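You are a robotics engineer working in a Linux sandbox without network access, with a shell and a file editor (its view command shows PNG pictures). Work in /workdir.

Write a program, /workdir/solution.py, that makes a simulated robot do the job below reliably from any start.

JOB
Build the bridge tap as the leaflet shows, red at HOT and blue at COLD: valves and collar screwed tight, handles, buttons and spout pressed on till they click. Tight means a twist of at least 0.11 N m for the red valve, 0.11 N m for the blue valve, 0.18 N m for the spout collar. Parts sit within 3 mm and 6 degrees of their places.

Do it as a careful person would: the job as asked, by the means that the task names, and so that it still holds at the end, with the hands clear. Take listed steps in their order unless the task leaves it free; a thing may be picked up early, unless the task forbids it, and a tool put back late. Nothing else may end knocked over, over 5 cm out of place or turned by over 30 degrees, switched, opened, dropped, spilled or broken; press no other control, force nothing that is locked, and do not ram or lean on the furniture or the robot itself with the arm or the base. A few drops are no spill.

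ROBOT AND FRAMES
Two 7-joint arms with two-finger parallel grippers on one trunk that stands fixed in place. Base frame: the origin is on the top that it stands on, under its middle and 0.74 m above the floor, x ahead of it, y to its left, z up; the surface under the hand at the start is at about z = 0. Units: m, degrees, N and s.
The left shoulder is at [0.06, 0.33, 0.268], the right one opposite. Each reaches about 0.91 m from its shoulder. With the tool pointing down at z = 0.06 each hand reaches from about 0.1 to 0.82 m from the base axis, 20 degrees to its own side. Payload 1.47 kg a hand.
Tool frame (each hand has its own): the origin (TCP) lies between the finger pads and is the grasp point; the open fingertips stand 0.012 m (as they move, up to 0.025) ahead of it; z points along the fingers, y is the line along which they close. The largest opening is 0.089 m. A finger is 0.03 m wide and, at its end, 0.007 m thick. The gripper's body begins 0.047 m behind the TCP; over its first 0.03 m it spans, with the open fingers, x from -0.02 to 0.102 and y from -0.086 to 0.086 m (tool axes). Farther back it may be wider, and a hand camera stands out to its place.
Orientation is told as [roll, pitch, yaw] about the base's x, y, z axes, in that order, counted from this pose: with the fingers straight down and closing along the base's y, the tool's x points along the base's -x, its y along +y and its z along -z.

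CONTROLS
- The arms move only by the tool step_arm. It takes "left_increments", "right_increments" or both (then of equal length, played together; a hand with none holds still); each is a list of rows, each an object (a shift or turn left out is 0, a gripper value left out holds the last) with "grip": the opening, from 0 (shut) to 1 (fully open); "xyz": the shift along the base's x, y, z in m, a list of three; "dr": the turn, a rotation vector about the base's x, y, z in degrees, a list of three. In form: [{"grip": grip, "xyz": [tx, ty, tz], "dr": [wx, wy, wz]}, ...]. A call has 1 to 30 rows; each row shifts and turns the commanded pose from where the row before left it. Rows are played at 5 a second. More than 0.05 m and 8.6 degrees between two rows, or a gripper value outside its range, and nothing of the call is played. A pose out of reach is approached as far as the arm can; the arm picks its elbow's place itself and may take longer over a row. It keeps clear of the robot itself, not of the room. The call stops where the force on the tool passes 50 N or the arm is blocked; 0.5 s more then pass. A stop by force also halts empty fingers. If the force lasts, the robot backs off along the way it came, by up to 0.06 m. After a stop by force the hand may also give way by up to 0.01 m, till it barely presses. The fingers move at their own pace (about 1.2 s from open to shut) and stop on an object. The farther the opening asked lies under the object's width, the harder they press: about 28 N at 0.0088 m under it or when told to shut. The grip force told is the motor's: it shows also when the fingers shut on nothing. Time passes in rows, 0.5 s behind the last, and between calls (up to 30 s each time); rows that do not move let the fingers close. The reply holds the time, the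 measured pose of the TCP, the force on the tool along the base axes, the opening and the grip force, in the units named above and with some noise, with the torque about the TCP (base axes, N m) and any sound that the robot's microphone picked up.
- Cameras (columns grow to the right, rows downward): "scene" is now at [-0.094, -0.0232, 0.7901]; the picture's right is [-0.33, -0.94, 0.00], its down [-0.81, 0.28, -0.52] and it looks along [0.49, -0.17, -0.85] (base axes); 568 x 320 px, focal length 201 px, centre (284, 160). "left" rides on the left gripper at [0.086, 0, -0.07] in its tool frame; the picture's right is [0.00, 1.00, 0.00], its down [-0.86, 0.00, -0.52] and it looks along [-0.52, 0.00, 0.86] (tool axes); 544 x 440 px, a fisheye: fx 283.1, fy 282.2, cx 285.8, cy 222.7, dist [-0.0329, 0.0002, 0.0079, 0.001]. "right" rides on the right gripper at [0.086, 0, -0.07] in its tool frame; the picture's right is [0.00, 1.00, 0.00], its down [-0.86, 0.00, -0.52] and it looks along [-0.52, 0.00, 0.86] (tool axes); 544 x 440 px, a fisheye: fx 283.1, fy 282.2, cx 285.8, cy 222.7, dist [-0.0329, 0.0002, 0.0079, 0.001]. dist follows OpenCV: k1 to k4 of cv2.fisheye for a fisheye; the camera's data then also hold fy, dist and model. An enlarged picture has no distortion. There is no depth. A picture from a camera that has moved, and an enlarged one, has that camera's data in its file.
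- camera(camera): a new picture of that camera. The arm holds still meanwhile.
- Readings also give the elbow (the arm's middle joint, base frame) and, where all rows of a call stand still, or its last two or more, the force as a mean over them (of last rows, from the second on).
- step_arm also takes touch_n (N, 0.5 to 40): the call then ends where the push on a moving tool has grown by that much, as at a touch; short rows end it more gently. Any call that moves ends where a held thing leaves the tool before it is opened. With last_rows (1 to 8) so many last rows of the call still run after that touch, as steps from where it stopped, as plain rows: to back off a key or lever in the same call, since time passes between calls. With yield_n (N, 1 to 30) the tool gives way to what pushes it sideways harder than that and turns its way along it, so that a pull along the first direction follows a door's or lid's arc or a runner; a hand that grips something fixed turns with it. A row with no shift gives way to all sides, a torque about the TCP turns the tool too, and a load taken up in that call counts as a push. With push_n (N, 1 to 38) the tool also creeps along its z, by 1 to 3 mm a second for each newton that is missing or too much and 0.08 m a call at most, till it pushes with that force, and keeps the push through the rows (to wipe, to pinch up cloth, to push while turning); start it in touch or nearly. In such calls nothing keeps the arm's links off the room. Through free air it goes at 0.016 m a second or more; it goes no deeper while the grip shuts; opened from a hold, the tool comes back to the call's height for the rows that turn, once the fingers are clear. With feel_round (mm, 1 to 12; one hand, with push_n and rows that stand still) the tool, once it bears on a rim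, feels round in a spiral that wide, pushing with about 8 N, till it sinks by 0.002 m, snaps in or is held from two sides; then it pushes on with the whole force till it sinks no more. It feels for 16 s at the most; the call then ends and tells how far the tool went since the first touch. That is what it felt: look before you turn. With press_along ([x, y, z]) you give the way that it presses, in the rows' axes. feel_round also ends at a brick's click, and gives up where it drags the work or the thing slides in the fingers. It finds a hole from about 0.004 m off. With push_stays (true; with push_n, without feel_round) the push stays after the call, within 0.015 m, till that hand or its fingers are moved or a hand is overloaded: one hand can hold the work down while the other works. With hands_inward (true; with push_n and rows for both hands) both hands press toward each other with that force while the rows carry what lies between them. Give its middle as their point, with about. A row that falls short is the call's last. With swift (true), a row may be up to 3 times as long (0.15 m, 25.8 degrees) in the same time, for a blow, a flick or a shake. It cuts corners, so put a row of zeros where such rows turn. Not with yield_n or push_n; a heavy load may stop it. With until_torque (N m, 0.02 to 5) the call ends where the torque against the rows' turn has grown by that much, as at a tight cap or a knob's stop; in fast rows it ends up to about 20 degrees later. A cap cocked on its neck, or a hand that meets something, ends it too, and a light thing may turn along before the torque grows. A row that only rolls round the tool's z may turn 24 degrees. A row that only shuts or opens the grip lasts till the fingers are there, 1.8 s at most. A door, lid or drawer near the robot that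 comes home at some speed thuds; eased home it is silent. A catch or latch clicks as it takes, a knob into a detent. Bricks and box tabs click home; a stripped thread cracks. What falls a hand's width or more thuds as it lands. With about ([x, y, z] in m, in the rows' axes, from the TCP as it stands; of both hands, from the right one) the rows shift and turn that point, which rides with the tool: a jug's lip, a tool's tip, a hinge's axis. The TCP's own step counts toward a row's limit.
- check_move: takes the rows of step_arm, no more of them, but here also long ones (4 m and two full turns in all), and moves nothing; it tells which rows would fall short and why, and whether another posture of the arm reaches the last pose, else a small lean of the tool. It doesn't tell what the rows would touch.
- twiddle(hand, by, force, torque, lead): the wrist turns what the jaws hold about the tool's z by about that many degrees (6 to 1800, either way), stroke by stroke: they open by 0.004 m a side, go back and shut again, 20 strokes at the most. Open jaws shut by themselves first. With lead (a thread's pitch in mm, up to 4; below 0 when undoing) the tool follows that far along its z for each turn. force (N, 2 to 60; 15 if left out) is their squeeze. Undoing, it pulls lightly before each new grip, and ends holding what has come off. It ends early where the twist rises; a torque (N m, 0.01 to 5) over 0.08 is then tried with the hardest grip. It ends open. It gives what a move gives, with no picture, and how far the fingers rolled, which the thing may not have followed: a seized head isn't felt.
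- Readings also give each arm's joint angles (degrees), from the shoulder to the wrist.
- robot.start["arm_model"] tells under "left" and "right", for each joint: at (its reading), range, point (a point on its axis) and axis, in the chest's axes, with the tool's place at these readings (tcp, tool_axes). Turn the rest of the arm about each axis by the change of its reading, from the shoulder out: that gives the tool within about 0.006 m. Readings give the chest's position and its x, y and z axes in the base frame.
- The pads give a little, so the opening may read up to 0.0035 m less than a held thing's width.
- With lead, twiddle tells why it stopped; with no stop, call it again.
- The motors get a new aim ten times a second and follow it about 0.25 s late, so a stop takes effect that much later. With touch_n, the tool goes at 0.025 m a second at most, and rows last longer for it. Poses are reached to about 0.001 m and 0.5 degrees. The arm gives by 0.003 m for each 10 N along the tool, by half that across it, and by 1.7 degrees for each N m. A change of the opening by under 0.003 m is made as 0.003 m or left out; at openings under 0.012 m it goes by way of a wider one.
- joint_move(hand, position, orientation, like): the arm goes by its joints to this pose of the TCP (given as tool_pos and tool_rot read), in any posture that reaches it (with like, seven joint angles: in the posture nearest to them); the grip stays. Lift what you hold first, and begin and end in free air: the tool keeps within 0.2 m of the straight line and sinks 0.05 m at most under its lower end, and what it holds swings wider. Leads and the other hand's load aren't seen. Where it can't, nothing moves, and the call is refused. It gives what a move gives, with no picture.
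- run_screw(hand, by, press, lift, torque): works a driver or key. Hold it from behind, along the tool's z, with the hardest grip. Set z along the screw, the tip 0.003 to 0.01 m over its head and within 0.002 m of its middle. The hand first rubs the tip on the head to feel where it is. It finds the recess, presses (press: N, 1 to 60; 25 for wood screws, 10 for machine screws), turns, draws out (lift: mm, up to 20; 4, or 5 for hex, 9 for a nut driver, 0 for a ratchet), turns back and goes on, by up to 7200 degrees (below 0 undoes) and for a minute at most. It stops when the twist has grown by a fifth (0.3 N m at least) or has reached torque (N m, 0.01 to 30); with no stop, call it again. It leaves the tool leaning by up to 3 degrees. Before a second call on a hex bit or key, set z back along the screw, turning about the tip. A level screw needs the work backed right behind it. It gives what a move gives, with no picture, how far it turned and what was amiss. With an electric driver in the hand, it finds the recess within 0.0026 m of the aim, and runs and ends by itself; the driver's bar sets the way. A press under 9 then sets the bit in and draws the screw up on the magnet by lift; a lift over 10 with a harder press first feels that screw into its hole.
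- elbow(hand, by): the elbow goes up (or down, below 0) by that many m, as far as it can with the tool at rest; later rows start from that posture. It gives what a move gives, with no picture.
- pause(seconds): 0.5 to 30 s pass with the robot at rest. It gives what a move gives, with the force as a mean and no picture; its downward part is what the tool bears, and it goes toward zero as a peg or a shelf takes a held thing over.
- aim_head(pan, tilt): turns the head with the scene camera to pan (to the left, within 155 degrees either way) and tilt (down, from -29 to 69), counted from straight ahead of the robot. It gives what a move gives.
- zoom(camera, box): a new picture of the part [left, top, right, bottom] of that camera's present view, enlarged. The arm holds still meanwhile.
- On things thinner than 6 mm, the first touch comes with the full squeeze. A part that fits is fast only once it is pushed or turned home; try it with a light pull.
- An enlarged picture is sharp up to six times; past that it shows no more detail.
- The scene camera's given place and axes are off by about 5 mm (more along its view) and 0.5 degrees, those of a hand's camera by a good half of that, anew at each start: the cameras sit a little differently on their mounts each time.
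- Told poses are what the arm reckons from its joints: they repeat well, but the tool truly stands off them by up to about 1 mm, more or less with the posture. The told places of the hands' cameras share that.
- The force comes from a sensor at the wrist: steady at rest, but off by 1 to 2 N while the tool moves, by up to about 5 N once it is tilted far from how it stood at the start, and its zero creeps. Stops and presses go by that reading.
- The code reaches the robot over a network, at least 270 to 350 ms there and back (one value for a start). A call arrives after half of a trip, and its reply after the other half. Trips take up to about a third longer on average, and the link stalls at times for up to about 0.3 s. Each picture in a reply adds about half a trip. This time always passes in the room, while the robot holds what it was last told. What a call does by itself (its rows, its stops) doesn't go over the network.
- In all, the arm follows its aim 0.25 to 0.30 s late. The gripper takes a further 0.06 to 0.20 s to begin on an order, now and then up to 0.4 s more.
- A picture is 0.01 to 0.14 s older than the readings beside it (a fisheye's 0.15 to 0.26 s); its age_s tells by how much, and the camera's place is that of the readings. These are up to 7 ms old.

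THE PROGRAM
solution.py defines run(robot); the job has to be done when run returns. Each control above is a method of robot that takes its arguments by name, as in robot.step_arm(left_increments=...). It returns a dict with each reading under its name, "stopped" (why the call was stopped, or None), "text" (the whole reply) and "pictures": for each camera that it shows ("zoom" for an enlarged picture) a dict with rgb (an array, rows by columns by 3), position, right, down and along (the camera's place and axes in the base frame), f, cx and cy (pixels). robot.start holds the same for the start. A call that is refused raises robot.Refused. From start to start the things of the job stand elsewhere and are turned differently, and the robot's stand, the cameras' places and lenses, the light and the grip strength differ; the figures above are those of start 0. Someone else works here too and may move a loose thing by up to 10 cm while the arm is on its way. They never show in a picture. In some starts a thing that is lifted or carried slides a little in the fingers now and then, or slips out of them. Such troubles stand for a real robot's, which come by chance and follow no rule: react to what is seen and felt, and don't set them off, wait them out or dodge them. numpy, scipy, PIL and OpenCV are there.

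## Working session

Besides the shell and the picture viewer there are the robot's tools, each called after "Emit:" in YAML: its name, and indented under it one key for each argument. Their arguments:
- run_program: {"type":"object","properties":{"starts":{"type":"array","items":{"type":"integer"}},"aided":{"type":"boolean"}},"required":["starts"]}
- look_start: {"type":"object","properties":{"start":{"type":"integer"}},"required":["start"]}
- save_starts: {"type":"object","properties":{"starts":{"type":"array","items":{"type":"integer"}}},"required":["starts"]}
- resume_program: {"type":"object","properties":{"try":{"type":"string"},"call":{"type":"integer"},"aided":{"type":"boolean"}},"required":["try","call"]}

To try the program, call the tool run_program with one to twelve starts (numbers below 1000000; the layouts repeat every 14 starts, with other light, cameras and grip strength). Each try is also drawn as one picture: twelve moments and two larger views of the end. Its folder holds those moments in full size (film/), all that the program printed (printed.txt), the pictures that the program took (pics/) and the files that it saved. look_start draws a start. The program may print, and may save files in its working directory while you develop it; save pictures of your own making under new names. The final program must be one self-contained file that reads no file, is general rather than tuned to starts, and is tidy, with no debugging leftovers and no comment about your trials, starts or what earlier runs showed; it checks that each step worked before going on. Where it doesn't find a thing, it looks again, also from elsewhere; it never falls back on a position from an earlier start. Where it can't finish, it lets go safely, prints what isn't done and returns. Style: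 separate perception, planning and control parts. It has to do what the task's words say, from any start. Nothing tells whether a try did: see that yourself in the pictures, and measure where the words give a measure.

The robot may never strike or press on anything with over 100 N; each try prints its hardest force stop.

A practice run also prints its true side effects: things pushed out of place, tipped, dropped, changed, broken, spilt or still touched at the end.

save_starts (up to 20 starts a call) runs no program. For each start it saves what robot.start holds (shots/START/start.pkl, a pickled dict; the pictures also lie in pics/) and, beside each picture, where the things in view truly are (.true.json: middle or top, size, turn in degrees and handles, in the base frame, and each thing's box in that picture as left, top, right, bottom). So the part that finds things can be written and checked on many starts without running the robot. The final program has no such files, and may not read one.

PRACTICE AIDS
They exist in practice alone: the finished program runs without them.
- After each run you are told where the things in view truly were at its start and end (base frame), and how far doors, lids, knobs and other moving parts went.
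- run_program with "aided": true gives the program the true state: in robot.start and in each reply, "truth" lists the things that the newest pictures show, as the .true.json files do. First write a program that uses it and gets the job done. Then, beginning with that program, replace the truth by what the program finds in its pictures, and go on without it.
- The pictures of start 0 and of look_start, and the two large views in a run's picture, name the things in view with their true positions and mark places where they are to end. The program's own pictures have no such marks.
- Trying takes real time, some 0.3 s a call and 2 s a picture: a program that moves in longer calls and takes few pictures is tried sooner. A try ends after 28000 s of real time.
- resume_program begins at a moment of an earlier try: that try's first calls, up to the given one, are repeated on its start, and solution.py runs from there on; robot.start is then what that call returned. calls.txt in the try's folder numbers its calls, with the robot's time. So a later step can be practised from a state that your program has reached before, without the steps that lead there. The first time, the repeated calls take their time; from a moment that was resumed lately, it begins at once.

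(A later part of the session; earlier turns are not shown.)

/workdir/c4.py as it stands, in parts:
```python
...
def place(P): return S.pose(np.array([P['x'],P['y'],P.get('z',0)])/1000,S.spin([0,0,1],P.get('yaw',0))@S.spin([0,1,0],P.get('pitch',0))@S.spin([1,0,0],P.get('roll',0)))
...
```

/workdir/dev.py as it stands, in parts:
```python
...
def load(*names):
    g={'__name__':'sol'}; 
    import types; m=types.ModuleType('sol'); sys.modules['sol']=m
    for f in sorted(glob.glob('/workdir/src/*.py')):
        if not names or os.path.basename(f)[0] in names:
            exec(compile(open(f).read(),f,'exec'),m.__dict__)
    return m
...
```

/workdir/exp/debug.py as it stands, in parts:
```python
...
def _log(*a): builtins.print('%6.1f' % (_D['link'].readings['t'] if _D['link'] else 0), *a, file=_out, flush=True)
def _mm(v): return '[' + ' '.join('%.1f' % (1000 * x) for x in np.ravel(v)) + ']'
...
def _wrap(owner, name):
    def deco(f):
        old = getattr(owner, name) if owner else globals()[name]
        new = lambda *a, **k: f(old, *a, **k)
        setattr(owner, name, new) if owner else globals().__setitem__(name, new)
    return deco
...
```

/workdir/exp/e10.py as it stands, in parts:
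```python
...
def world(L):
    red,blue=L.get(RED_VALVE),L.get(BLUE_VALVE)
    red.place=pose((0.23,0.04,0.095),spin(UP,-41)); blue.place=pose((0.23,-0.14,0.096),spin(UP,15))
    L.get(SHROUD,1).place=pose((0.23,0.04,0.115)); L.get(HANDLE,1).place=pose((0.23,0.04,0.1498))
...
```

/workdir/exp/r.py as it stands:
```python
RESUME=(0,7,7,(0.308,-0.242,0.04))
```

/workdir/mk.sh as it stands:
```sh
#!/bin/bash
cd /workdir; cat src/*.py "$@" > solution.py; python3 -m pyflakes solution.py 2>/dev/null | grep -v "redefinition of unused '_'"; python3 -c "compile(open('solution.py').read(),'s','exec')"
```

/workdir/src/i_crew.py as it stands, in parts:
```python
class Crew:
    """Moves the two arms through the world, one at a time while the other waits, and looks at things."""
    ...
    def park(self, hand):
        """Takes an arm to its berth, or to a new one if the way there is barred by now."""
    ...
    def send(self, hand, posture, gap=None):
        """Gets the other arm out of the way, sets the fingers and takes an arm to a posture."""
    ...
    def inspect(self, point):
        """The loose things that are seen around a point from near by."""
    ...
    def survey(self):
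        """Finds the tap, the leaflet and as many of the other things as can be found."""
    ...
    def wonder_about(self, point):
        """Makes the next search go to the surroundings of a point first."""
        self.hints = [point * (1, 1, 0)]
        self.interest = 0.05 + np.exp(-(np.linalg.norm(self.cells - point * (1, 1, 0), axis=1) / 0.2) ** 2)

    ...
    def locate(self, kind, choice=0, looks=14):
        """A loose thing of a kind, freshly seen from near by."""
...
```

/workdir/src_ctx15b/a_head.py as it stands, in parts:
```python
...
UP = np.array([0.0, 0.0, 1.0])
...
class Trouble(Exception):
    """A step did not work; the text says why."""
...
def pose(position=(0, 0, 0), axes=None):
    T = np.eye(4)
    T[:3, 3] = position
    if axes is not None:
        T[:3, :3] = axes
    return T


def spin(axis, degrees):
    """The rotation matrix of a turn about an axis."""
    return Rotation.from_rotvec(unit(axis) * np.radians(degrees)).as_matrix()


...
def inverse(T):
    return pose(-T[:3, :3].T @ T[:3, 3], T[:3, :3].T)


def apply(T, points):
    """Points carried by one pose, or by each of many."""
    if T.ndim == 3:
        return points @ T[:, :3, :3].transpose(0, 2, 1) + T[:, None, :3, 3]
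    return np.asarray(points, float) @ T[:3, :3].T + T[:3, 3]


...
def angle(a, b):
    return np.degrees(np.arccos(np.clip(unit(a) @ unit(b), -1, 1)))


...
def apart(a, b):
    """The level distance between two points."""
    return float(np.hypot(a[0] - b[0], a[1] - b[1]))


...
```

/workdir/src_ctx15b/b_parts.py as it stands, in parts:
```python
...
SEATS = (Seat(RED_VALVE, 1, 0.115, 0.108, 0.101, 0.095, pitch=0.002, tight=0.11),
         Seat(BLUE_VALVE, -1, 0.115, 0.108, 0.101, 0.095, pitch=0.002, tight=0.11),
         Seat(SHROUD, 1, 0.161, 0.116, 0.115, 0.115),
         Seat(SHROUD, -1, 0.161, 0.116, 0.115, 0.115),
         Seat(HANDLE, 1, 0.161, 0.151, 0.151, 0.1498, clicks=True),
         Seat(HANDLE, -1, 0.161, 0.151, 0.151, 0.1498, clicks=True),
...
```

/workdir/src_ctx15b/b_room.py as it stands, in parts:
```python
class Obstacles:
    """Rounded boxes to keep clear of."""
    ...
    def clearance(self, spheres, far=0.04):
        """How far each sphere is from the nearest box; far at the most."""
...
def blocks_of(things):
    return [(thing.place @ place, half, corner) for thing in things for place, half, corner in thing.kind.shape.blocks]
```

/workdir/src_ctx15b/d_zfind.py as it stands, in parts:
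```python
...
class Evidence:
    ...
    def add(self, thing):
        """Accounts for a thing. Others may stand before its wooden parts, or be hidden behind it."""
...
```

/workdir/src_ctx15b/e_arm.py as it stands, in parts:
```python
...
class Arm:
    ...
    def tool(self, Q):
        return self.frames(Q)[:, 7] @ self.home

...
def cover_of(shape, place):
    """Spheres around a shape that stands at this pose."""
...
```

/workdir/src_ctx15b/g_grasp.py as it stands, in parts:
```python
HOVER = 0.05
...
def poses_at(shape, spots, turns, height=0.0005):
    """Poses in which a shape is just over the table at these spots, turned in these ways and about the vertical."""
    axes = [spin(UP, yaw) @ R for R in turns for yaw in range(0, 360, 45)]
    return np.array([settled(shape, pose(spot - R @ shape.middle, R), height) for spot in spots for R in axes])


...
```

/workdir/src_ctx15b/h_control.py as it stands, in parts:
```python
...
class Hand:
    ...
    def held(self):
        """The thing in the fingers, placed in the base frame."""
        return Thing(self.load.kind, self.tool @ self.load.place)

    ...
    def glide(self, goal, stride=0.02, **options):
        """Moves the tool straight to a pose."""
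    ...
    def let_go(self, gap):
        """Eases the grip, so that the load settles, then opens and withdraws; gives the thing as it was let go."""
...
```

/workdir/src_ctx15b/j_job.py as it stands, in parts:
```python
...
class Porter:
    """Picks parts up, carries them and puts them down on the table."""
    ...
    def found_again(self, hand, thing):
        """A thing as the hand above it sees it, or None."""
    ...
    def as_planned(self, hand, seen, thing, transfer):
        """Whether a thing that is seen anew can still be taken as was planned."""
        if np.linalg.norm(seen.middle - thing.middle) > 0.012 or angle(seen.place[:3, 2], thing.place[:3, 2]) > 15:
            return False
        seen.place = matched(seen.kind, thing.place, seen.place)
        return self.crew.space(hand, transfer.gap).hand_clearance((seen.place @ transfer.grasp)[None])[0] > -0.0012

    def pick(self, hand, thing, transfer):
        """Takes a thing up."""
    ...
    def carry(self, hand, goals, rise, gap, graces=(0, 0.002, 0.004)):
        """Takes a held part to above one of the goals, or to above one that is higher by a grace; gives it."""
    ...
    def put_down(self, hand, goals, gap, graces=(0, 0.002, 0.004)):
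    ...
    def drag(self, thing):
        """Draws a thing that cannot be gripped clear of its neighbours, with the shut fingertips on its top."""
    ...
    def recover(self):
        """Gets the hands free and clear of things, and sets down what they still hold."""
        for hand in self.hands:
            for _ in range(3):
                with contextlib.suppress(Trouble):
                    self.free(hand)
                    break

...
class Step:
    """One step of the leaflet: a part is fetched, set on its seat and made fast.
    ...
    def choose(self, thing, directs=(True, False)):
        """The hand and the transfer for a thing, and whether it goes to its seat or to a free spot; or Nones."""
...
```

```bash
cd /workdir; grep -n "def tap_shape" -A22 src/b_parts.py; cat t22.py; cat t78.py; ls exp; cat exp/inject5.py
```

```text
66:def tap_shape():
67-    pieces = [Prism(rectangle(-50, 50, -145, 145), 0, 29.5),
68-              Lathe([(10.5, 76), (19, 84), (19, 117.4)], [(0, 76), (0, 100), (13, 100), (13, 117.4)]),
69-              Lathe([(16, 117.4), (16, 129.6)], [(13, 117.4), (13, 128.7), (14.4, 129.6)], colour="brass")]
70-    for side in (-1, 1):
71-        foot = pose((0, side * 0.09, 0))
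72-        pieces += [Lathe([(26, 29.5), (26, 31.5), (12.8, 40.5), (12.8, 76)], place=foot),
73-                   Lathe([(12.8, 76), (20, 84), (20, 115)],
74-                         [(0, 76), (0, 92), (9.55, 92), (9.55, 113.25), (11.15, 115)], place=foot),
75-                   Prism(rectangle(-48, -30, -21, 21), 29.4, 29.6, foot, "paper"),
76-                   Lathe([(10, 18), (10, 72)], sides=24, place=pose((0, 0, 0.094), spin((1, 0, 0), 90 * side)))]
77-    return Shape(pieces, 0.002)
78-
79-
80-def leaflet_shape():
81-    front = pose((-0.0965, 0, 0), spin((0, 1, 0), 29.7))
82-    return Shape([Prism(rectangle(0, 2, -210, 210), 0, 304, front, "paper"),
83-                  Prism(rectangle(-95, 97, -210, 210), 0, 2, colour="paper")], 0.005)
84-
85-
86-def mast_shape():
87-    """The robot's own camera mast, in the base frame."""
88-    lean = pose((-0.005, 0, 0.115), spin((0, 1, 0), -9.8))
"""planning on the true layouts with the real Crew/Fitter"""
from ds import *; import time,types
np.set_printoptions(precision=2,suppress=True,linewidth=220)
S=load(); TAPS={**{n:(0.23,-0.05,0) for n in (1,4,6,10)},**{n:(0.23,-0.25,0) for n in (2,7,9,11,12,13)},5:(0.23,-0.15,0),**{n:(0.3394,-0.297,45) for n in (0,3,8)}}
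def setup(n):
    c=S.Crew(types.SimpleNamespace(start=pickle.load(open(f'shots/{n}/start.pkl','rb')))); w=c.world
    TT=true_things(S,n); w.leaflet=[t for t in TT if t.kind is S.LEAFLET][0]; w.loose=[S.Thing(t.kind,t.place,1.5) for t in TT if t is not w.leaflet]
    x,y,a=TAPS[n]; w.tap=S.Thing(S.TAP,S.pose((x,y,0),S.spin(S.UP,a))); w.hot=1
    for h in c.hands: put(h,c.berths[h])
    return c,S.Porter(c)
def put(h,q): h.link.readings[h.side+'_joint angles']=list(q)
EX=[0]; _ex=S.Space.shortest
def ex(s,*a): EX[0]+=1; return _ex(s,*a)
S.Space.shortest=ex
def go(c,h,q,gap,load=None):
    put(h.other,c.berths[h.other]); EX[0]=0
    way=c.space(h,gap,None,load).route(h.joints,q,c.rng); s='NOWAY' if way is None else ('R%d/'%EX[0] if EX[0]>1 else '')+'%d:'%len(way)+'%.1f'%sum(np.abs(b-a)@S.JOINT_SWEEP for a,b in zip(way,way[1:]))
    put(h,q); F=h.arm.frames([q])[0]
    return '%s %s'%(str(np.round(q).astype(int)).replace('  ',' ').replace('  ',' '),s)
if __name__=='__main__':
  ONLY=os.environ.get('ONLY','')
  for n in [int(a) for a in sys.argv[1:]]:
    c,f=setup(n); w=c.world; print('--',n,'berths',[np.round(c.berths[h]).astype(int) for h in c.hands])
    for seat in S.SEATS:
      th=w.known(seat.kind)[0]; st=S.Step(f,seat)
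      for rep in range(3 if ONLY in seat.name and (ONLY!='valve' or seat.pitch) else 0):
        t0=time.time(); h,tr,direct=st.choose(th); dt=time.time()-t0
        if h is None: print('NO PLAN',seat.name); break
        a=go(c,h,tr.posture,tr.gap); w.forget(th); hgt=seat.carried
        goal,q,_=S.plan_placing(c.space(h,tr.gap),h.joints,th.kind,tr.grasp,tr.goals,seat.mouth+S.CLEAR-hgt if direct else S.HOVER)
        b=go(c,h,q,tr.hold.width,S.cover_of(th.kind.shape,S.inverse(tr.grasp)))
        print('%-11s'%seat.kind.name[:11],th.middle[:2],h.side[0],'D' if direct else 'RELAY','%.1f'%tr.cost,'%.0f/%.0f'%(S.angle((th.place@tr.grasp)[:3,2],-S.UP),S.angle((goal@tr.grasp)[:3,2],-S.UP)),'%.0fs'%dt,a,'->',b,flush=True)
        if direct: break
        th=S.Thing(th.kind,goal); w.loose.append(th); st.setbacks.update({(x,False):3 for x in c.hands})
      w.forget(th); w.mounted[seat]=S.Thing(seat.kind,w.seat_pose(seat,seat.home))
"""coverage near the feet"""
from t22 import *
rng=np.random.default_rng(int(os.environ.get('SEED',0)))
def report(c,f,seat,th):
    st=S.Step(f,seat); kind=seat.kind; t0=time.time(); h,tr,direct=st.choose(th); dt=time.time()-t0
    if h is None:
        c.send=lambda *a: None; f.found_again=lambda *a: None
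        try: f.drag(th); out='DRAG'
        except S.NoWay: out='NOTHING'
        return out+' %.0fs'%(time.time()-t0)
    return '%s %s c%.1f g%.0f hold%s lean %.0f %.0fs'%(h.side[0],'D' if direct else 'R' if tr.hold in kind.holds else 'PINCH',tr.cost,tr.gap*1000,kind.holds.index(tr.hold) if tr.hold in kind.holds else '-',S.angle((th.place@tr.grasp)[:3,2],-S.UP),dt)
if __name__=='__main__':
    c,f=setup(3); w=c.world; w.forget(w.known(S.RED_VALVE)[0])
    from rp import Run,thing
    r=Run('056_start129'); e=[e for e in r.events if e['kind']=='update'][-2]; p=[x for x in e['world']['loose'] if x[0]=='red valve'][0]
    th=S.Thing(S.RED_VALVE,p[1],1.5); w.loose.append(th); print(th.middle,report(c,f,S.SEATS[0],th))
    c,f=setup(6); w=c.world; th=w.known(S.BLUE_VALVE)[0]; print(th.middle,report(c,f,S.SEATS[1],th))
    w.forget(w.known(S.RED_VALVE)[0]); print(th.middle,report(c,f,S.SEATS[1],th))
base.py
debug.py
drops.py
e1.py
e10.py
e11.py
e12.py
e13.py
e14.py
e15.py
e2.py
e3.py
e4.py
e5.py
e6.py
e7.py
e8.py
e9.py
inject.py
inject2.py
inject3.py
inject4.py
inject5.py
lab.py
margin.py
probe1.py
probe2.py
r.py
rel.py
resume.py
resume2.py
s1.py


# ---- practice harness: lets each part go a few times (on lifting, in carrying, at its seat) ----
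ATTEMPTS = 30
_I = dict(mode=None, rng=None, lost=None, left=0)
def _arm(kind):
    _I['mode'] = _I['rng'].choice(['low', 'carry', 'seat'], p=(0.15, 0.35, 0.5)) if _I['left'] > 0 else None; _I['left'] -= 1
def _drop(h, where):
    _I['lost'] = h.load.kind; _log('INJECT', where, h.load.kind.name, _mm(h.held.middle)); _D['troubles'] = -1
    h.link.call('step_arm', **{h.side + '_increments': [{'grip': min(1, (h.gap + 0.016) / FULL_GAP)}] + [{}] * 8})
    _arm(h.load.kind)
    raise Trouble('injected')
@_wrap(Step, 'do')
def _(old, f):
    _I['rng'] = _I['rng'] or np.random.default_rng(int(abs(f.crew.hands[0].tool[0, 3]) * 1e6))
    _I['left'] = ROUNDS.get(SEATS.index(f.seat), ROUNDS[None]); _arm(f.kind); _D['troubles'] = 0
    return old(f)
@_wrap(Hand, 'swing')
def _(old, h, q):
    ok = old(h, q)
    if h.load and _I['mode'] == 'carry' and _I['rng'].random() < 0.3: _drop(h, 'carry')
    return ok
@_wrap(Step, 'set_in')
def _(old, f, h, hold, rise):
    if _I['mode'] in ('seat', 'carry'):
        goal = shifted(h.target, _I['rng'].uniform(0.006, 0.022) * level(_I['rng'].uniform(0, 360)) + UP * 0.006)
        if f.crew.space(h, h.gap + 0.016).hand_clearance(goal[None])[0] > 0: h.glide(goal, touch_n=5)
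        _drop(h, 'seat')
    return old(f, h, hold, rise)
@_wrap(Porter, 'pick')
def _(old, f, h, thing, tr):
    old(f, h, thing, tr)
    if _I['mode'] == 'low':
        for _ in range(10):
            goal = nudged(h.tool, np.r_[0, 0, 0, np.radians(_I['rng'].uniform(10, 40)) * level(_I['rng'].uniform(0, 360))])
            if f.crew.space(h, h.gap + 0.02).postures([[h.tool, goal]], h.joints)[1][0] < 9: h.glide(goal); break
        _drop(h, 'low')
@_wrap(Porter, 'free')
def _(old, f, h):
    if h.load and _I['lost']:
        h.glide(raised(h.target, 0.05), 0.01, touch_n=8) if h.tool[2, 3] < 0.24 and apart(h.tool[:3, 3], f.world.tap.place[:3, 3]) < 0.15 else None
        h.link.call('step_arm', **{h.side + '_increments': [{'grip': 0.0}]}); _I['lost'] = None
    return old(f, h)
def _true(kind, near):
    return min((t for t in _D['link'].readings.get('truth', []) if t['name'] == kind.name), key=lambda t: apart(t['centre'], near), default=None)
@_wrap(Crew, 'verify')
def _(old, c, thing):
    got = old(c, thing); t = _true(thing.kind, thing.middle)
    if thing.kind in c.world.fallen:
        _log(' LOCATED', got and 'tilt %.0f' % angle(got.place[:3, 2], UP), 'truth', t and (_mm(np.array(t['centre']) - (got or thing).middle), t.get('tilt')))
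    return got
@_wrap(Porter, 'recover')
def _(old, f):
    if _D.get('troubles', 0) >= 6 and 'injected' not in str(__import__('sys').exc_info()[1]): _log('TROUBLE GIVE UP', __import__('sys').exc_info()[1]); raise KeyboardInterrupt
    return old(f)
_run5 = _run
def _run(robot):
    try: _run5(robot)
    except KeyboardInterrupt: builtins.print('gave up at', _D['seat'].name)
print = lambda *a, **k: builtins.print(*a) if 'Setback' not in a[0] else None
```

```bash
cd /workdir; cat exp/debug.py | head -120; cat exp/drops.py | head -60
```

```text
# ---- development logging (not part of the final program) ----
import pickle, time, builtins, traceback
np.set_printoptions(precision=4, suppress=True, linewidth=220)
_out = open('out.txt', 'w'); _D = dict(views=[], events=[], link=None, zooms=0)
def _log(*a): builtins.print('%6.1f' % (_D['link'].readings['t'] if _D['link'] else 0), *a, file=_out, flush=True)
def _mm(v): return '[' + ' '.join('%.1f' % (1000 * x) for x in np.ravel(v)) + ']'
def _step(a, b): d = difference(a, b); return _mm(d[:3]) + '[' + ' '.join('%.1f' % x for x in np.degrees(d[3:])) + ']'
def _pack(t): return (t.kind.name, t.place.copy(), t.trust)
def _state(w): return dict(table=(w.table.place, w.table.half), tap=w.tap and _pack(w.tap), leaflet=w.leaflet and _pack(w.leaflet), hot=w.hot, loose=[_pack(t) for t in w.loose], mounted={SEATS.index(s): _pack(t) for s, t in w.mounted.items()}, fallen=[k.name for k in w.fallen])
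def _event(kind, **k): _D['events'].append(dict(kind=kind, t=_D['link'].readings['t'], **k))
def _wrap(owner, name):
    def deco(f):
        old = getattr(owner, name) if owner else globals()[name]
        new = lambda *a, **k: f(old, *a, **k)
        setattr(owner, name, new) if owner else globals().__setitem__(name, new)
    return deco
def _hwm():
    except Exception as e: return str(e)
_calls = open('moves.txt', 'w')
@_wrap(Link, 'call')
def _(old, s, name, **k):
    _D['link'] = s; _D['n'] = _D.get('n', 0) + 1
    try: r = old(s, name, **k)
    except Refusal as e: _log('REFUSED', str(e)[:200]); raise
    if name == 'zoom': _D['zooms'] += 1
    elif name == 'camera': pass
    else:
        h = k.get('hand') or ('left' if 'left_increments' in k else 'right'); rows = k.get(h + '_increments')
        builtins.print(_D['n'], r['t'], name[:4], h[0], (len(rows), {a: np.round(b, 4).tolist() for a, b in rows[0].items()}) if rows else np.round(k.get('like', [])), {a: b for a, b in k.items() if a in ('touch_n', 'until_torque', 'feel_round', 'push_n')} or '', '|', r[h + '_tool_pos'], r[h + '_tool_rot'], 'lag', _step(next(x for x in s.hands if x.side == h).tool, next(x for x in s.hands if x.side == h).target), 'F', r[h + '_contact_force'], 'M', r[h + '_moment'], r[h + '_finger_gap'], r[h + '_grasp_force'], np.round(r[h + '_joint angles']), r.get('heard') or '', (r['stopped'] or '')[:150], file=_calls, flush=True)
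        if r.get('heard'): _log('   heard', r['heard'], 'F', r[h + '_contact_force'])
        if r['stopped'] and not any(w in r['stopped'] for w in ('as was asked', 'push on')): _log('   stopped', _D['n'], r['stopped'][:170])
    return r
@_wrap(Hand, 'zoom')
def _(old, s, *a):
    v = old(s, *a); v.id = _D['zooms']
    _D['views'].append(dict(id=v.id, f=v.f, cx=v.centre[0] + .5, cy=v.centre[1] + .5, camera=v.camera, body=v.body, tool=v.screens[0][1], gap=s.gap, hand=s.side, t=s.link.readings['t'])); return v
@_wrap(None, 'stitched')
def _(old, views): v = old(views); v.id = tuple(x.id for x in views); return v
@_wrap(None, 'true_mount')
def _(old, mount, shots): m, share = old(mount, shots); _log('mount', _step(m, mount), '%.2f' % share); return m, share
@_wrap(World, 'find_fixtures')
def _(old, w, views): old(w, views); _log('fixtures', w.tap and (_mm(w.tap.place[:2, 3]), round(heading(w.tap.place[:3, 0]), 1), w.hot), w.leaflet and _mm(w.leaflet.place[:2, 3]))
@_wrap(World, 'update')
def _(old, w, view):
    _event('update', view=view.id, world=_state(w)); t = time.process_time(); won = old(w, view)
    _log(' view', view.id, '%.1fs' % (time.process_time() - t), ', '.join('%s%s %.2f' % (t.kind.name.replace('index ', '').replace('swan neck ', ''), '' if usual(t) else '(fallen)', t.trust) for t in won), '| missing', [k.name for k in w.missing()] or ''); return won
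@_wrap(None, 'in_fingers')
def _(old, view, thing, tool):
    _event('held', view=view.id, thing=_pack(thing)); new, share = old(view, thing, tool)
    _log('  held', view.id, _step(inverse(tool) @ new.place, inverse(tool) @ thing.place), '%.2f' % share); return new, share
@_wrap(World, 'align')
def _(old, w, view, seat, screens=()):
    _event('align', view=view.id, world=_state(w), seat=SEATS.index(seat), screens=[p for _, p in screens]); a = w.seat_pose(seat, 0); rise, share = old(w, view, seat, screens)
    _log('  align', view.id, _mm((w.seat_pose(seat, 0) - a)[:2, 3]), '->', _mm(w.seat_pose(seat, 0)[:2, 3]), 'yaw %.2f rise %.1f share %.2f' % (heading(w.tap.place[:3, 0]), rise * 1000, share)); return rise, share
@_wrap(World, 'on_seat')
def _(old, w, view, seat, rise):
    _event('on_seat', view=view.id, world=_state(w), seat=SEATS.index(seat), rise=rise); _D['sup'] = []; t = old(w, view, seat, rise)
    _log('  on_seat', view.id, _step(t.place, w.seat_pose(seat, seat.home)) if t else None, ' '.join('%.2f' % s for s in _D['sup'])); return t
@_wrap(World, 'best_on_seat')
def _(old, *a): t, s = old(*a); _D['sup'].append(s); return t, s
@_wrap(World, 'bareness')
def _(old, *a): s = old(*a); _D['sup'].append(s); return s
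@_wrap(Step, 'do')
def _(old, f): _D['world'] = f.world; _D['seat'] = f.seat; _log('=====', f.seat.name, 'call', _D['n'], _hwm()); return old(f)
@_wrap(Step, 'choose')
def _(old, f, thing, *a):
    t = time.process_time(); h, tr, d = old(f, thing, *a)
    if h is None: _log(' NO PLAN', _mm(thing.middle), '%.1fs' % (time.process_time() - t))
    else: _log(' plan', _mm(thing.middle), 'tilt %.0f' % angle(thing.place[:3, 2], UP), h.side, 'direct' if d else 'RELAY>%.0f' % angle(tr.goals[0, :3, 2], UP), 'cost %.1f gap %.1f lean %.0f/%.0f' % (tr.cost, tr.gap * 1000, angle((thing.place @ tr.grasp)[:3, 2], -UP), angle(tr.grasp[:3, 2], -UP)), '%.1fs' % (time.process_time() - t))
    return h, tr, d
@_wrap(Porter, 'found_again')
def _(old, f, h, thing):
    seen = old(f, h, thing); seen or _log(' NOT THERE'); return seen
@_wrap(Porter, 'as_planned')
def _(old, f, h, seen, thing, tr):
    ok = old(f, h, seen, thing, tr); _log(' again' if ok else ' NOT AS PLANNED', _step(seen.place, thing.place)); return ok
@_wrap(Porter, 'pick')
def _(old, f, h, thing, tr): old(f, h, thing, tr); _log(' picked gap', h.gap, h.reading('grasp_force'))
@_wrap(World, 'read_labels')
def _(old, w, views): old(w, views); _log('labels', w.hot)
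@_wrap(Hand, 'lower')
def _(old, h, depth, slack):
    z, a, n = h.force, h.held.place[:3, 3], _D['n']; ok = old(h, depth, slack); b = h.held.place[:3, 3]; c = (h.tool @ h.mount)[:3, 3]
    _log(' lower' if ok else ' STUCK', h.side[0], 'steps', _D['n'] - n - 1, 'foot', _mm(b), 'off', _mm((b - _D['world'].seat_pose(_D['seat'], _D['seat'].carried)[:3, 3]) @ spin(UP, heading(b - c))), 'F', np.round((h.force - z) @ spin(UP, heading(b - c)), 1)); return ok
@_wrap(Hand, 'press')
def _(old, h, zero):
    n, a = h.link.clicks, h.tool[:3, 3]; ok = old(h, zero); _log(' pressed' if h.link.clicks > n else ' NO CLICK' if ok else ' NO TOUCH', 'from z', _mm(a[2]), 'by', _mm(h.tool[:3, 3] - a)); return ok
@_wrap(Hand, 'swing')
def _(old, h, q):
    ok = old(h, q)
    if not ok: _log('STRAYED', h.side, np.round(q), np.round(h.joints))
    return ok
@_wrap(Space, 'route')
def _(old, s, a, b, rng):
    t = time.process_time(); way = old(s, a, b, rng); t = time.process_time() - t
    if way is None or t > 3: _log('NOWAY' if way is None else ' slow route', np.round(a), np.round(b), '%.1fs' % t, s.clearance(np.array([a, b])))
    return way
@_wrap(Step, 'stroke')
def _(old, f, h, stroke):
    went = old(f, h, stroke)
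    if f.tight: _log(' tight after %.0f' % f.screwed, 'M', h.reading('moment'), 'F', h.force, h.gap, h.side)
    return went
@_wrap(Porter, 'recover')
def _(old, f):
    import sys; e = sys.exc_info(); _log('TROUBLE', e[1], [x.name for x in traceback.extract_tb(e[2]) if x.name not in ('_', '<lambda>')], 'call', _D['n']); _D['troubles'] = _D.get('troubles', 0) + 1
    if _D['troubles'] > 12: raise SystemError('too many troubles')
    return old(f)
@_wrap(World, 'reconsider')
def _(old, w, views, thing):
    _event('reconsider', view=tuple(v.id for v in views), world=_state(w), thing=_pack(thing)); t = time.process_time(); new = old(w, views, thing)
    _log(' reconsider', [v.id for v in views], thing.kind.name, 'tilt %.0f' % angle(thing.place[:3, 2], UP), '->', new and ('tilt %.0f' % angle(new.place[:3, 2], UP), _mm(new.middle), '%.2f' % new.trust), '%.1fs' % (time.process_time() - t)); return new
@_wrap(Porter, 'drag')
def _(old, f, thing): _log(' DRAG', _mm(thing.middle)); old(f, thing)
@_wrap(Hand, 'let_go')
def _(old, h, gap):
    t = h.held; low = apply(t.place, t.kind.shape.cloud)[:, 2].min()
    if low < 0.05: _log(' let go', _mm(t.middle), 'tilt %.0f lowest %.1f' % (angle(t.place[:3, 2], UP), low * 1000))


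def _run(robot):
    crew = Crew(robot); crew.survey(); porter = Porter(crew); w = crew.world; _D['world'] = w
    rng = np.random.default_rng(int(abs(crew.hands[0].tool[0, 3]) * 1e4)); done = []
    def truth(kind, near):
        for cam in ('scene', 'left', 'right'):
            for t in crew.link.call('camera', camera=cam)['truth']:
                c = np.array(t['centre'])
                if t['name'] == kind.name and all(apart(c, o.middle) > 0.012 for o in w.known(kind)): return t
    for k in list(rng.permutation(10)) + [10]:
        seat = SEATS[k]; kind = seat.kind; _D['seat'] = seat; st = Step(porter, seat); _log('=====', seat.name); _D['troubles'] = 0
        try:
            thing = next((t for t in w.known(kind) if all(apart(t.middle, p) > 0.02 for p in done)), None)
            if thing is None: continue
            hand, tr, direct = st.choose(thing)
            if hand is None: porter.drag(thing); thing = crew.locate(kind); hand, tr, direct = st.choose(thing)
            crew.send(hand, tr.posture, tr.gap); seen = porter.found_again(hand, thing)
            if not (seen and porter.as_planned(hand, seen, thing, tr)): continue
            porter.pick(hand, seen, tr); mode = rng.choice(['low', 'low', 'high'])
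            if mode == 'high':
                goal = pose(hand.tool[:3, 3] * (1, 1, 0) + UP * rng.uniform(0.2, 0.3) + (kind is SPOUT) * UP * 0.08, hand.tool[:3, :3]); hand.glide(goal)
                u = rng.uniform(0.2, 1); goal = shifted(goal, (w.seat_pose(seat, 0)[:3, 3] - goal[:3, 3]) * (1, 1, 0) * u)
                if kind is not SPOUT and crew.space(hand, hand.gap).hand_clearance(nudged(hand.tool, np.outer(np.linspace(0, 1, 9), difference(goal, hand.tool)))).min() > 0.02 and apart(goal[:3, 3], hand.tool[:3, 3]) < 0.3: hand.glide(goal)
            for _ in range(10):
                goal = nudged(hand.tool, np.r_[0, 0, 0, np.radians(rng.uniform(10, 40)) * level(rng.uniform(0, 360))])
                if crew.space(hand, hand.gap + 0.01).postures([[hand.tool, goal]], hand.joints)[1][0] < 9: hand.glide(goal); break
            at = hand.held.middle; hand.load = None; hand.grip(hand.gap + 0.012, rest=10); crew.park(hand)
            t = truth(kind, at); _log('DROPPED', mode, _mm(at), t and (_mm(t['centre']), t.get('tilt'), t.get('yaw'), t.get('foot_top_z')))
            if t is None or t['centre'][2] < -0.05: continue
            c = np.array(t['centre']); done.append(c); w.fallen.add(kind); before = _state(w)
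            if kind.count == 1:
                crew.wonder_about(at)
                try: got = crew.locate(kind, looks=7); _log('LOCATED', _mm(got.middle - c), 'tilt %.0f trust %.2f' % (angle(got.place[:3, 2], UP), got.trust))
                except Trouble as e: _log('NOT LOCATED')
            w.loose = [o for o in w.loose if apart(o.middle, c) > 0.015 or o.kind in BLOCKS]; before = _state(w)
            views = crew.look_round(c + rng.normal(0, 0.004, 3), kind.shape.radius + 0.035)
            t = next((x for x in crew.link.readings['truth'] if x['name'] == kind.name and apart(x['centre'], c) < 0.03), t)
            _event('fallen', view=tuple(v.id for v in views), world=before, name=kind.name, truth=t)
            w.loose.append(Thing(kind, pose(c - kind.shape.middle), 1.2))
        except Trouble as e:
            porter.recover()
```

```bash
cd /workdir; sed -n 120,140p exp/debug.py; cat > exp/board.py <<'E'


# ---- practice harness: parts are let go low over the tap's base, and must be found and taken off again ----
def _run(robot):
    crew = Crew(robot); crew.survey(); porter = Porter(crew); w = crew.world; _D['world'] = w
    rng = np.random.default_rng(int(abs(crew.hands[0].tool[0, 3]) * 1e4))
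    def fetch(st, goal_fn):
        seen = None
        for _ in range(8):
            thing, seen = seen or crew.locate(st.kind, 0, 8), None
            hand, tr, direct = st.choose(thing, (False,))
            if hand is None: porter.drag(thing); continue
            crew.send(hand, tr.posture, tr.gap); seen = porter.found_again(hand, thing)
            if seen and porter.as_planned(hand, seen, thing, tr):
                porter.pick(hand, seen, tr); return hand, tr
        raise Trouble('not picked')
    for k in BOARD:
        seat = SEATS[k]; kind = seat.kind; _D['seat'] = seat; st = Step(porter, seat); _log('=====', seat.name); _D['troubles'] = 0
        try:
            hand, tr = fetch(st, None)
            spots = [apply(w.tap.place, np.array([rng.choice([-1, 1]) * rng.uniform(0.022, 0.04), rng.uniform(-0.07, 0.07), 0])) for _ in range(4)]
            tilt = rng.choice([0, 50, 90])
            for lift in (0.004, 0.012, 0.025, 0.045):
                try:
                    goals = pose(UP * (0.0295 + lift)) @ poses_at(kind.shape, spots, [spin((0, 1, 0), t) for t in (tilt, 0, 45)])
                    goals = goals[[Obstacles(blocks_of(w.fixed)).clearance(cover_of(kind.shape, T)).min() > -0.004 for T in goals]]
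                    goal = porter.carry(hand, goals, HOVER, tr.gap, (0,)); break
                except (NoWay, ValueError, IndexError): goal = None
            if goal is None: raise Trouble('no spot')
            hand.glide(goal @ inverse(hand.load.place), 0.005, touch_n=3); at = hand.held.middle
            hand.let_go(tr.gap); crew.park(hand); _log('INJECT board', _mm(at), lift)
            w.fallen.add(kind); crew.wonder_about(at)
        except Trouble as e:
            _log('SETUP', e); porter.recover(); continue
        for attempt in range(3):
            try:
                if kind.count > 1:
                    for _ in range(2): crew.inspect(at)
                    w.loose = [t for t in w.loose if t.kind is not kind or apart(t.middle, at) < 0.06] ; 
                hand, tr = fetch(st, None); porter.put_down(hand, tr.goals, tr.gap); _log('OFF THE BOARD', kind.name); break
            except Trouble as e: porter.recover()
        else: _log('GIVE UP', kind.name)
    for h in crew.hands: crew.park(h)
E
cat >> exp/board.py <<'E'
def _true(kind, near):
    return min((t for t in _D['link'].readings.get('truth', []) if t['name'] == kind.name), key=lambda t: apart(t['centre'], near), default=None)
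@_wrap(Crew, 'verify')
def _(old, c, thing):
    got = old(c, thing); t = _true(thing.kind, thing.middle)
    if thing.kind in c.world.fallen:
        _log(' LOCATED', got and 'tilt %.0f' % angle(got.place[:3, 2], UP), 'truth', t and (_mm(t['centre']), _mm(np.array(t['centre']) - (got or thing).middle), t.get('tilt')))
    return got
E
echo "BOARD=(6,8,0,9,7,1)" > exp/r.py; ./mk.sh exp/debug.py exp/board.py exp/r.py
```

```text
    if low < 0.05: _log(' let go', _mm(t.middle), 'tilt %.0f lowest %.1f' % (angle(t.place[:3, 2], UP), low * 1000))
    return old(h, gap)
_run = run
def run(robot):
    try: _run(robot)
    except Exception: _log(traceback.format_exc()); builtins.print('CRASH', traceback.format_exc()[-300:])
    finally:
        _log('END troubles', _D.get('troubles', 0), 'MB', _hwm(), 'cpu %.0f' % time.process_time()); pickle.dump(dict(views=_D['views'], events=_D['events']), open('log.pkl', 'wb'))
```

Emit:
run_program:
  starts: [0,1,2,5]
  aided: true

```text
start 0: the program ran to its end; ended at 1071 s after 472 calls; force stops 1, the hardest at 50 N; side effects: none; picture: runs/062_start0/film.png
truly, at the start (base frame, m): valve shroud middle [0.413, -0.673, 0.016], turned -138.0 degrees; valve shroud middle [0.315, -0.503, 0.016], turned 49.0 degrees; nylon bush middle [0.271, -0.341, 0.013], turned -16.0 degrees; red valve middle [0.173, -0.208, 0.012], turned -105.0 degrees; cross handle middle [0.067, -0.176, 0.011], turned -37.0 degrees; red index button middle [0.294, -0.117, 0.008], turned -53.0 degrees; blue valve middle [0.138, -0.073, 0.012], turned -141.0 degrees; cross handle middle [0.125, 0.043, 0.011], turned -45.0 degrees; blue index button middle [0.303, -0.062, 0.008], turned 56.0 degrees; spout collar middle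 [0.413, -0.165, 0.013], turned -97.0 degrees; swan neck spout middle [0.719, -0.425, 0.092], turned 45.0 degrees; leaflet middle [0.534, -0.062, 0.133], turned -47.0 degrees; valve block middle [0.141, -0.141, 0.01], turned -45.0 degrees; spout block middle [0.703, -0.41, 0.02], turned 45.0 degrees
truly, at the end (base frame, m): valve shroud middle [0.413, -0.673, 0.016], turned -138.0 degrees; valve shroud middle [0.315, -0.503, 0.016], turned 49.0 degrees; nylon bush middle [0.48, -0.25, 0.013], turned 166.0 degrees; red valve middle [0.339, -0.136, 0.012], turned -135.0 degrees; cross handle middle [0.067, -0.176, 0.011], turned -37.0 degrees; red index button middle [0.219, -0.071, 0.008], turned -47.0 degrees; blue valve middle [0.422, -0.533, 0.012], turned 134.0 degrees; cross handle middle [0.125, 0.043, 0.011], turned -45.0 degrees; blue index button middle [0.34, -0.287, 0.039], turned 23.0 degrees; spout collar middle [0.408, -0.192, 0.013], turned 6.0 degrees; swan neck spout middle [0.719, -0.425, 0.092], turned 45.0 degrees

start 1: the program ran to its end; ended at 1142 s after 489 calls; force stops 0; side effects: none; picture: runs/062_start1/film.png
truly, at the start (base frame, m): valve shroud middle [0.108, -0.185, 0.016], turned 39.0 degrees; valve shroud middle [0.371, -0.097, 0.016], turned 42.0 degrees; nylon bush middle [0.535, -0.325, 0.013], turned 41.0 degrees; red valve middle [0.113, 0.092, 0.012], turned -107.0 degrees; cross handle middle [0.226, 0.371, 0.011], turned -83.0 degrees; red index button middle [0.299, 0.042, 0.008], turned -1.0 degrees; blue valve middle [0.115, 0.192, 0.012], turned -179.0 degrees; cross handle middle [0.379, 0.111, 0.011], turned 74.0 degrees; blue index button middle [0.291, 0.095, 0.008],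 turned -177.0 degrees; spout collar middle [0.305, -0.199, 0.013], turned 147.0 degrees; swan neck spout middle [0.219, -0.471, 0.092], turned -35.0 degrees; leaflet middle [0.573, 0.011, 0.133], turned -81.0 degrees; spout block middle [0.231, -0.453, 0.02], turned -35.0 degrees; valve block middle [0.2, 0.2, 0.01], turned -90.0 degrees
truly, at the end (base frame, m): valve shroud middle [0.108, -0.185, 0.016], turned 39.0 degrees; valve shroud middle [0.371, -0.097, 0.016], turned 42.0 degrees; nylon bush middle [0.415, -0.205, 0.013], turned 170.0 degrees; red valve middle [0.052, 0.146, 0.012], turned -106.0 degrees; cross handle middle [0.226, 0.371, 0.011], turned -83.0 degrees; red index button middle [0.353, -0.002, 0.009], turned 65.0 degrees; blue valve middle [0.247, -0.103, 0.042], turned 18.0 degrees; cross handle middle [0.379, 0.111, 0.011], turned 74.0 degrees; blue index button middle [0.436, -0.126, 0.008], turned -119.0 degrees; spout collar middle [0.305, -0.199, 0.013], turned 144.0 degrees; swan neck spout middle [0.219, -0.471, 0.092], turned -35.0 degrees; spout block middle [0.231, -0.453, 0.02], turned -35.0 degrees

start 2: the program ran to its end; ended at 822 s after 394 calls; force stops 0; side effects: none; picture: runs/062_start2/film.png
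truly, at the start (base frame, m): valve shroud middle [0.189, -0.573, 0.016], turned 59.0 degrees; valve shroud middle [0.388, -0.447, 0.016], turned 158.0 degrees; nylon bush middle [0.188, -0.452, 0.013], turned 63.0 degrees; red valve middle [0.12, 0.01, 0.012], turned -49.0 degrees; cross handle middle [0.203, 0.194, 0.011], turned 30.0 degrees; red index button middle [0.396, -0.056, 0.008], turned 78.0 degrees; blue valve middle [0.18, 0.077, 0.012], turned 78.0 degrees; cross handle middle [0.382, 0.031, 0.011], turned 180.0 degrees; blue index button middle [0.28, -0.018, 0.008], turned -91.0 degrees; spout collar middle [0.307, -0.355, 0.013], turned -40.0 degrees; swan neck spout middle [0.32, -0.667, 0.092], turned 29.0 degrees; spout block middle [0.309, -0.648, 0.02], turned 29.0 degrees; valve block middle [0.202, 0.005, 0.01], turned -100.0 degrees; leaflet middle [0.57, -0.151, 0.133], turned -92.0 degrees
truly, at the end (base frame, m): valve shroud middle [0.189, -0.573, 0.016], turned 59.0 degrees; valve shroud middle [0.388, -0.447, 0.016], turned 158.0 degrees; nylon bush middle [0.287, -0.495, 0.013], turned 108.0 degrees; red valve middle [0.238, -0.205, 0.042], turned 129.0 degrees; cross handle middle [0.203, 0.194, 0.011], turned 30.0 degrees; red index button middle [0.345, -0.056, 0.008], turned -147.0 degrees; blue valve middle [0.321, 0.0, 0.012], turned -16.0 degrees; cross handle middle [0.382, 0.031, 0.011], turned 180.0 degrees; blue index button middle [0.335, -0.115, 0.008], turned -1.0 degrees; spout collar middle [0.375, -0.175, 0.013], turned -41.0 degrees; swan neck spout middle [0.32, -0.667, 0.092], turned 29.0 degrees

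start 5: the program ran to its end; ended at 4721 s after 1820 calls; force stops 0; side effects: none; picture: runs/062_start5/film.png
truly, at the start (base frame, m): valve shroud middle [0.006, -0.539, 0.016], turned -163.0 degrees; valve shroud middle [0.056, -0.176, 0.016], turned 7.0 degrees; nylon bush middle [0.389, -0.366, 0.013], turned 46.0 degrees; red valve middle [0.212, 0.037, 0.041], turned -95.0 degrees; cross handle middle [0.095, 0.207, 0.011], turned 19.0 degrees; red index button middle [0.28, 0.078, 0.008], turned -87.0 degrees; blue valve middle [0.127, 0.092, 0.012], turned 116.0 degrees; cross handle middle [0.457, 0.145, 0.011], turned 69.0 degrees; blue index button middle [0.406, 0.072, 0.008], turned -68.0 degrees; spout collar middle [0.292, -0.344, 0.013], turned -136.0 degrees; swan neck spout middle [0.262, -0.579, 0.092], turned -21.0 degrees; spout block middle [0.27, -0.558, 0.02], turned -21.0 degrees; leaflet middle [0.548, -0.243, 0.133], turned -93.0 degrees; valve block middle [0.214, 0.065, 0.01], turned -95.0 degrees
truly, at the end (base frame, m): valve shroud middle [0.006, -0.539, 0.016], turned -163.0 degrees; valve shroud middle [0.056, -0.176, 0.016], turned 7.0 degrees; nylon bush middle [0.375, -0.026, 0.014], turned -176.0 degrees; red valve middle [0.375, -0.225, 0.012], turned 1.0 degrees; cross handle middle [0.095, 0.207, 0.011], turned 19.0 degrees; red index button middle [0.257, -0.131, 0.04], turned 83.0 degrees; blue valve middle [0.336, 0.086, 0.012], turned 93.0 degrees; cross handle middle [0.457, 0.145, 0.011], turned 69.0 degrees; blue index button middle [0.205, -0.134, 0.038], turned -179.0 degrees; spout collar middle [0.355, -0.114, 0.013], turned 45.0 degrees; swan neck spout middle [0.262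, -0.579, 0.092], turned -21.0 degrees; spout block middle [0.27, -0.558, 0.02], turned -21.0 degrees
```

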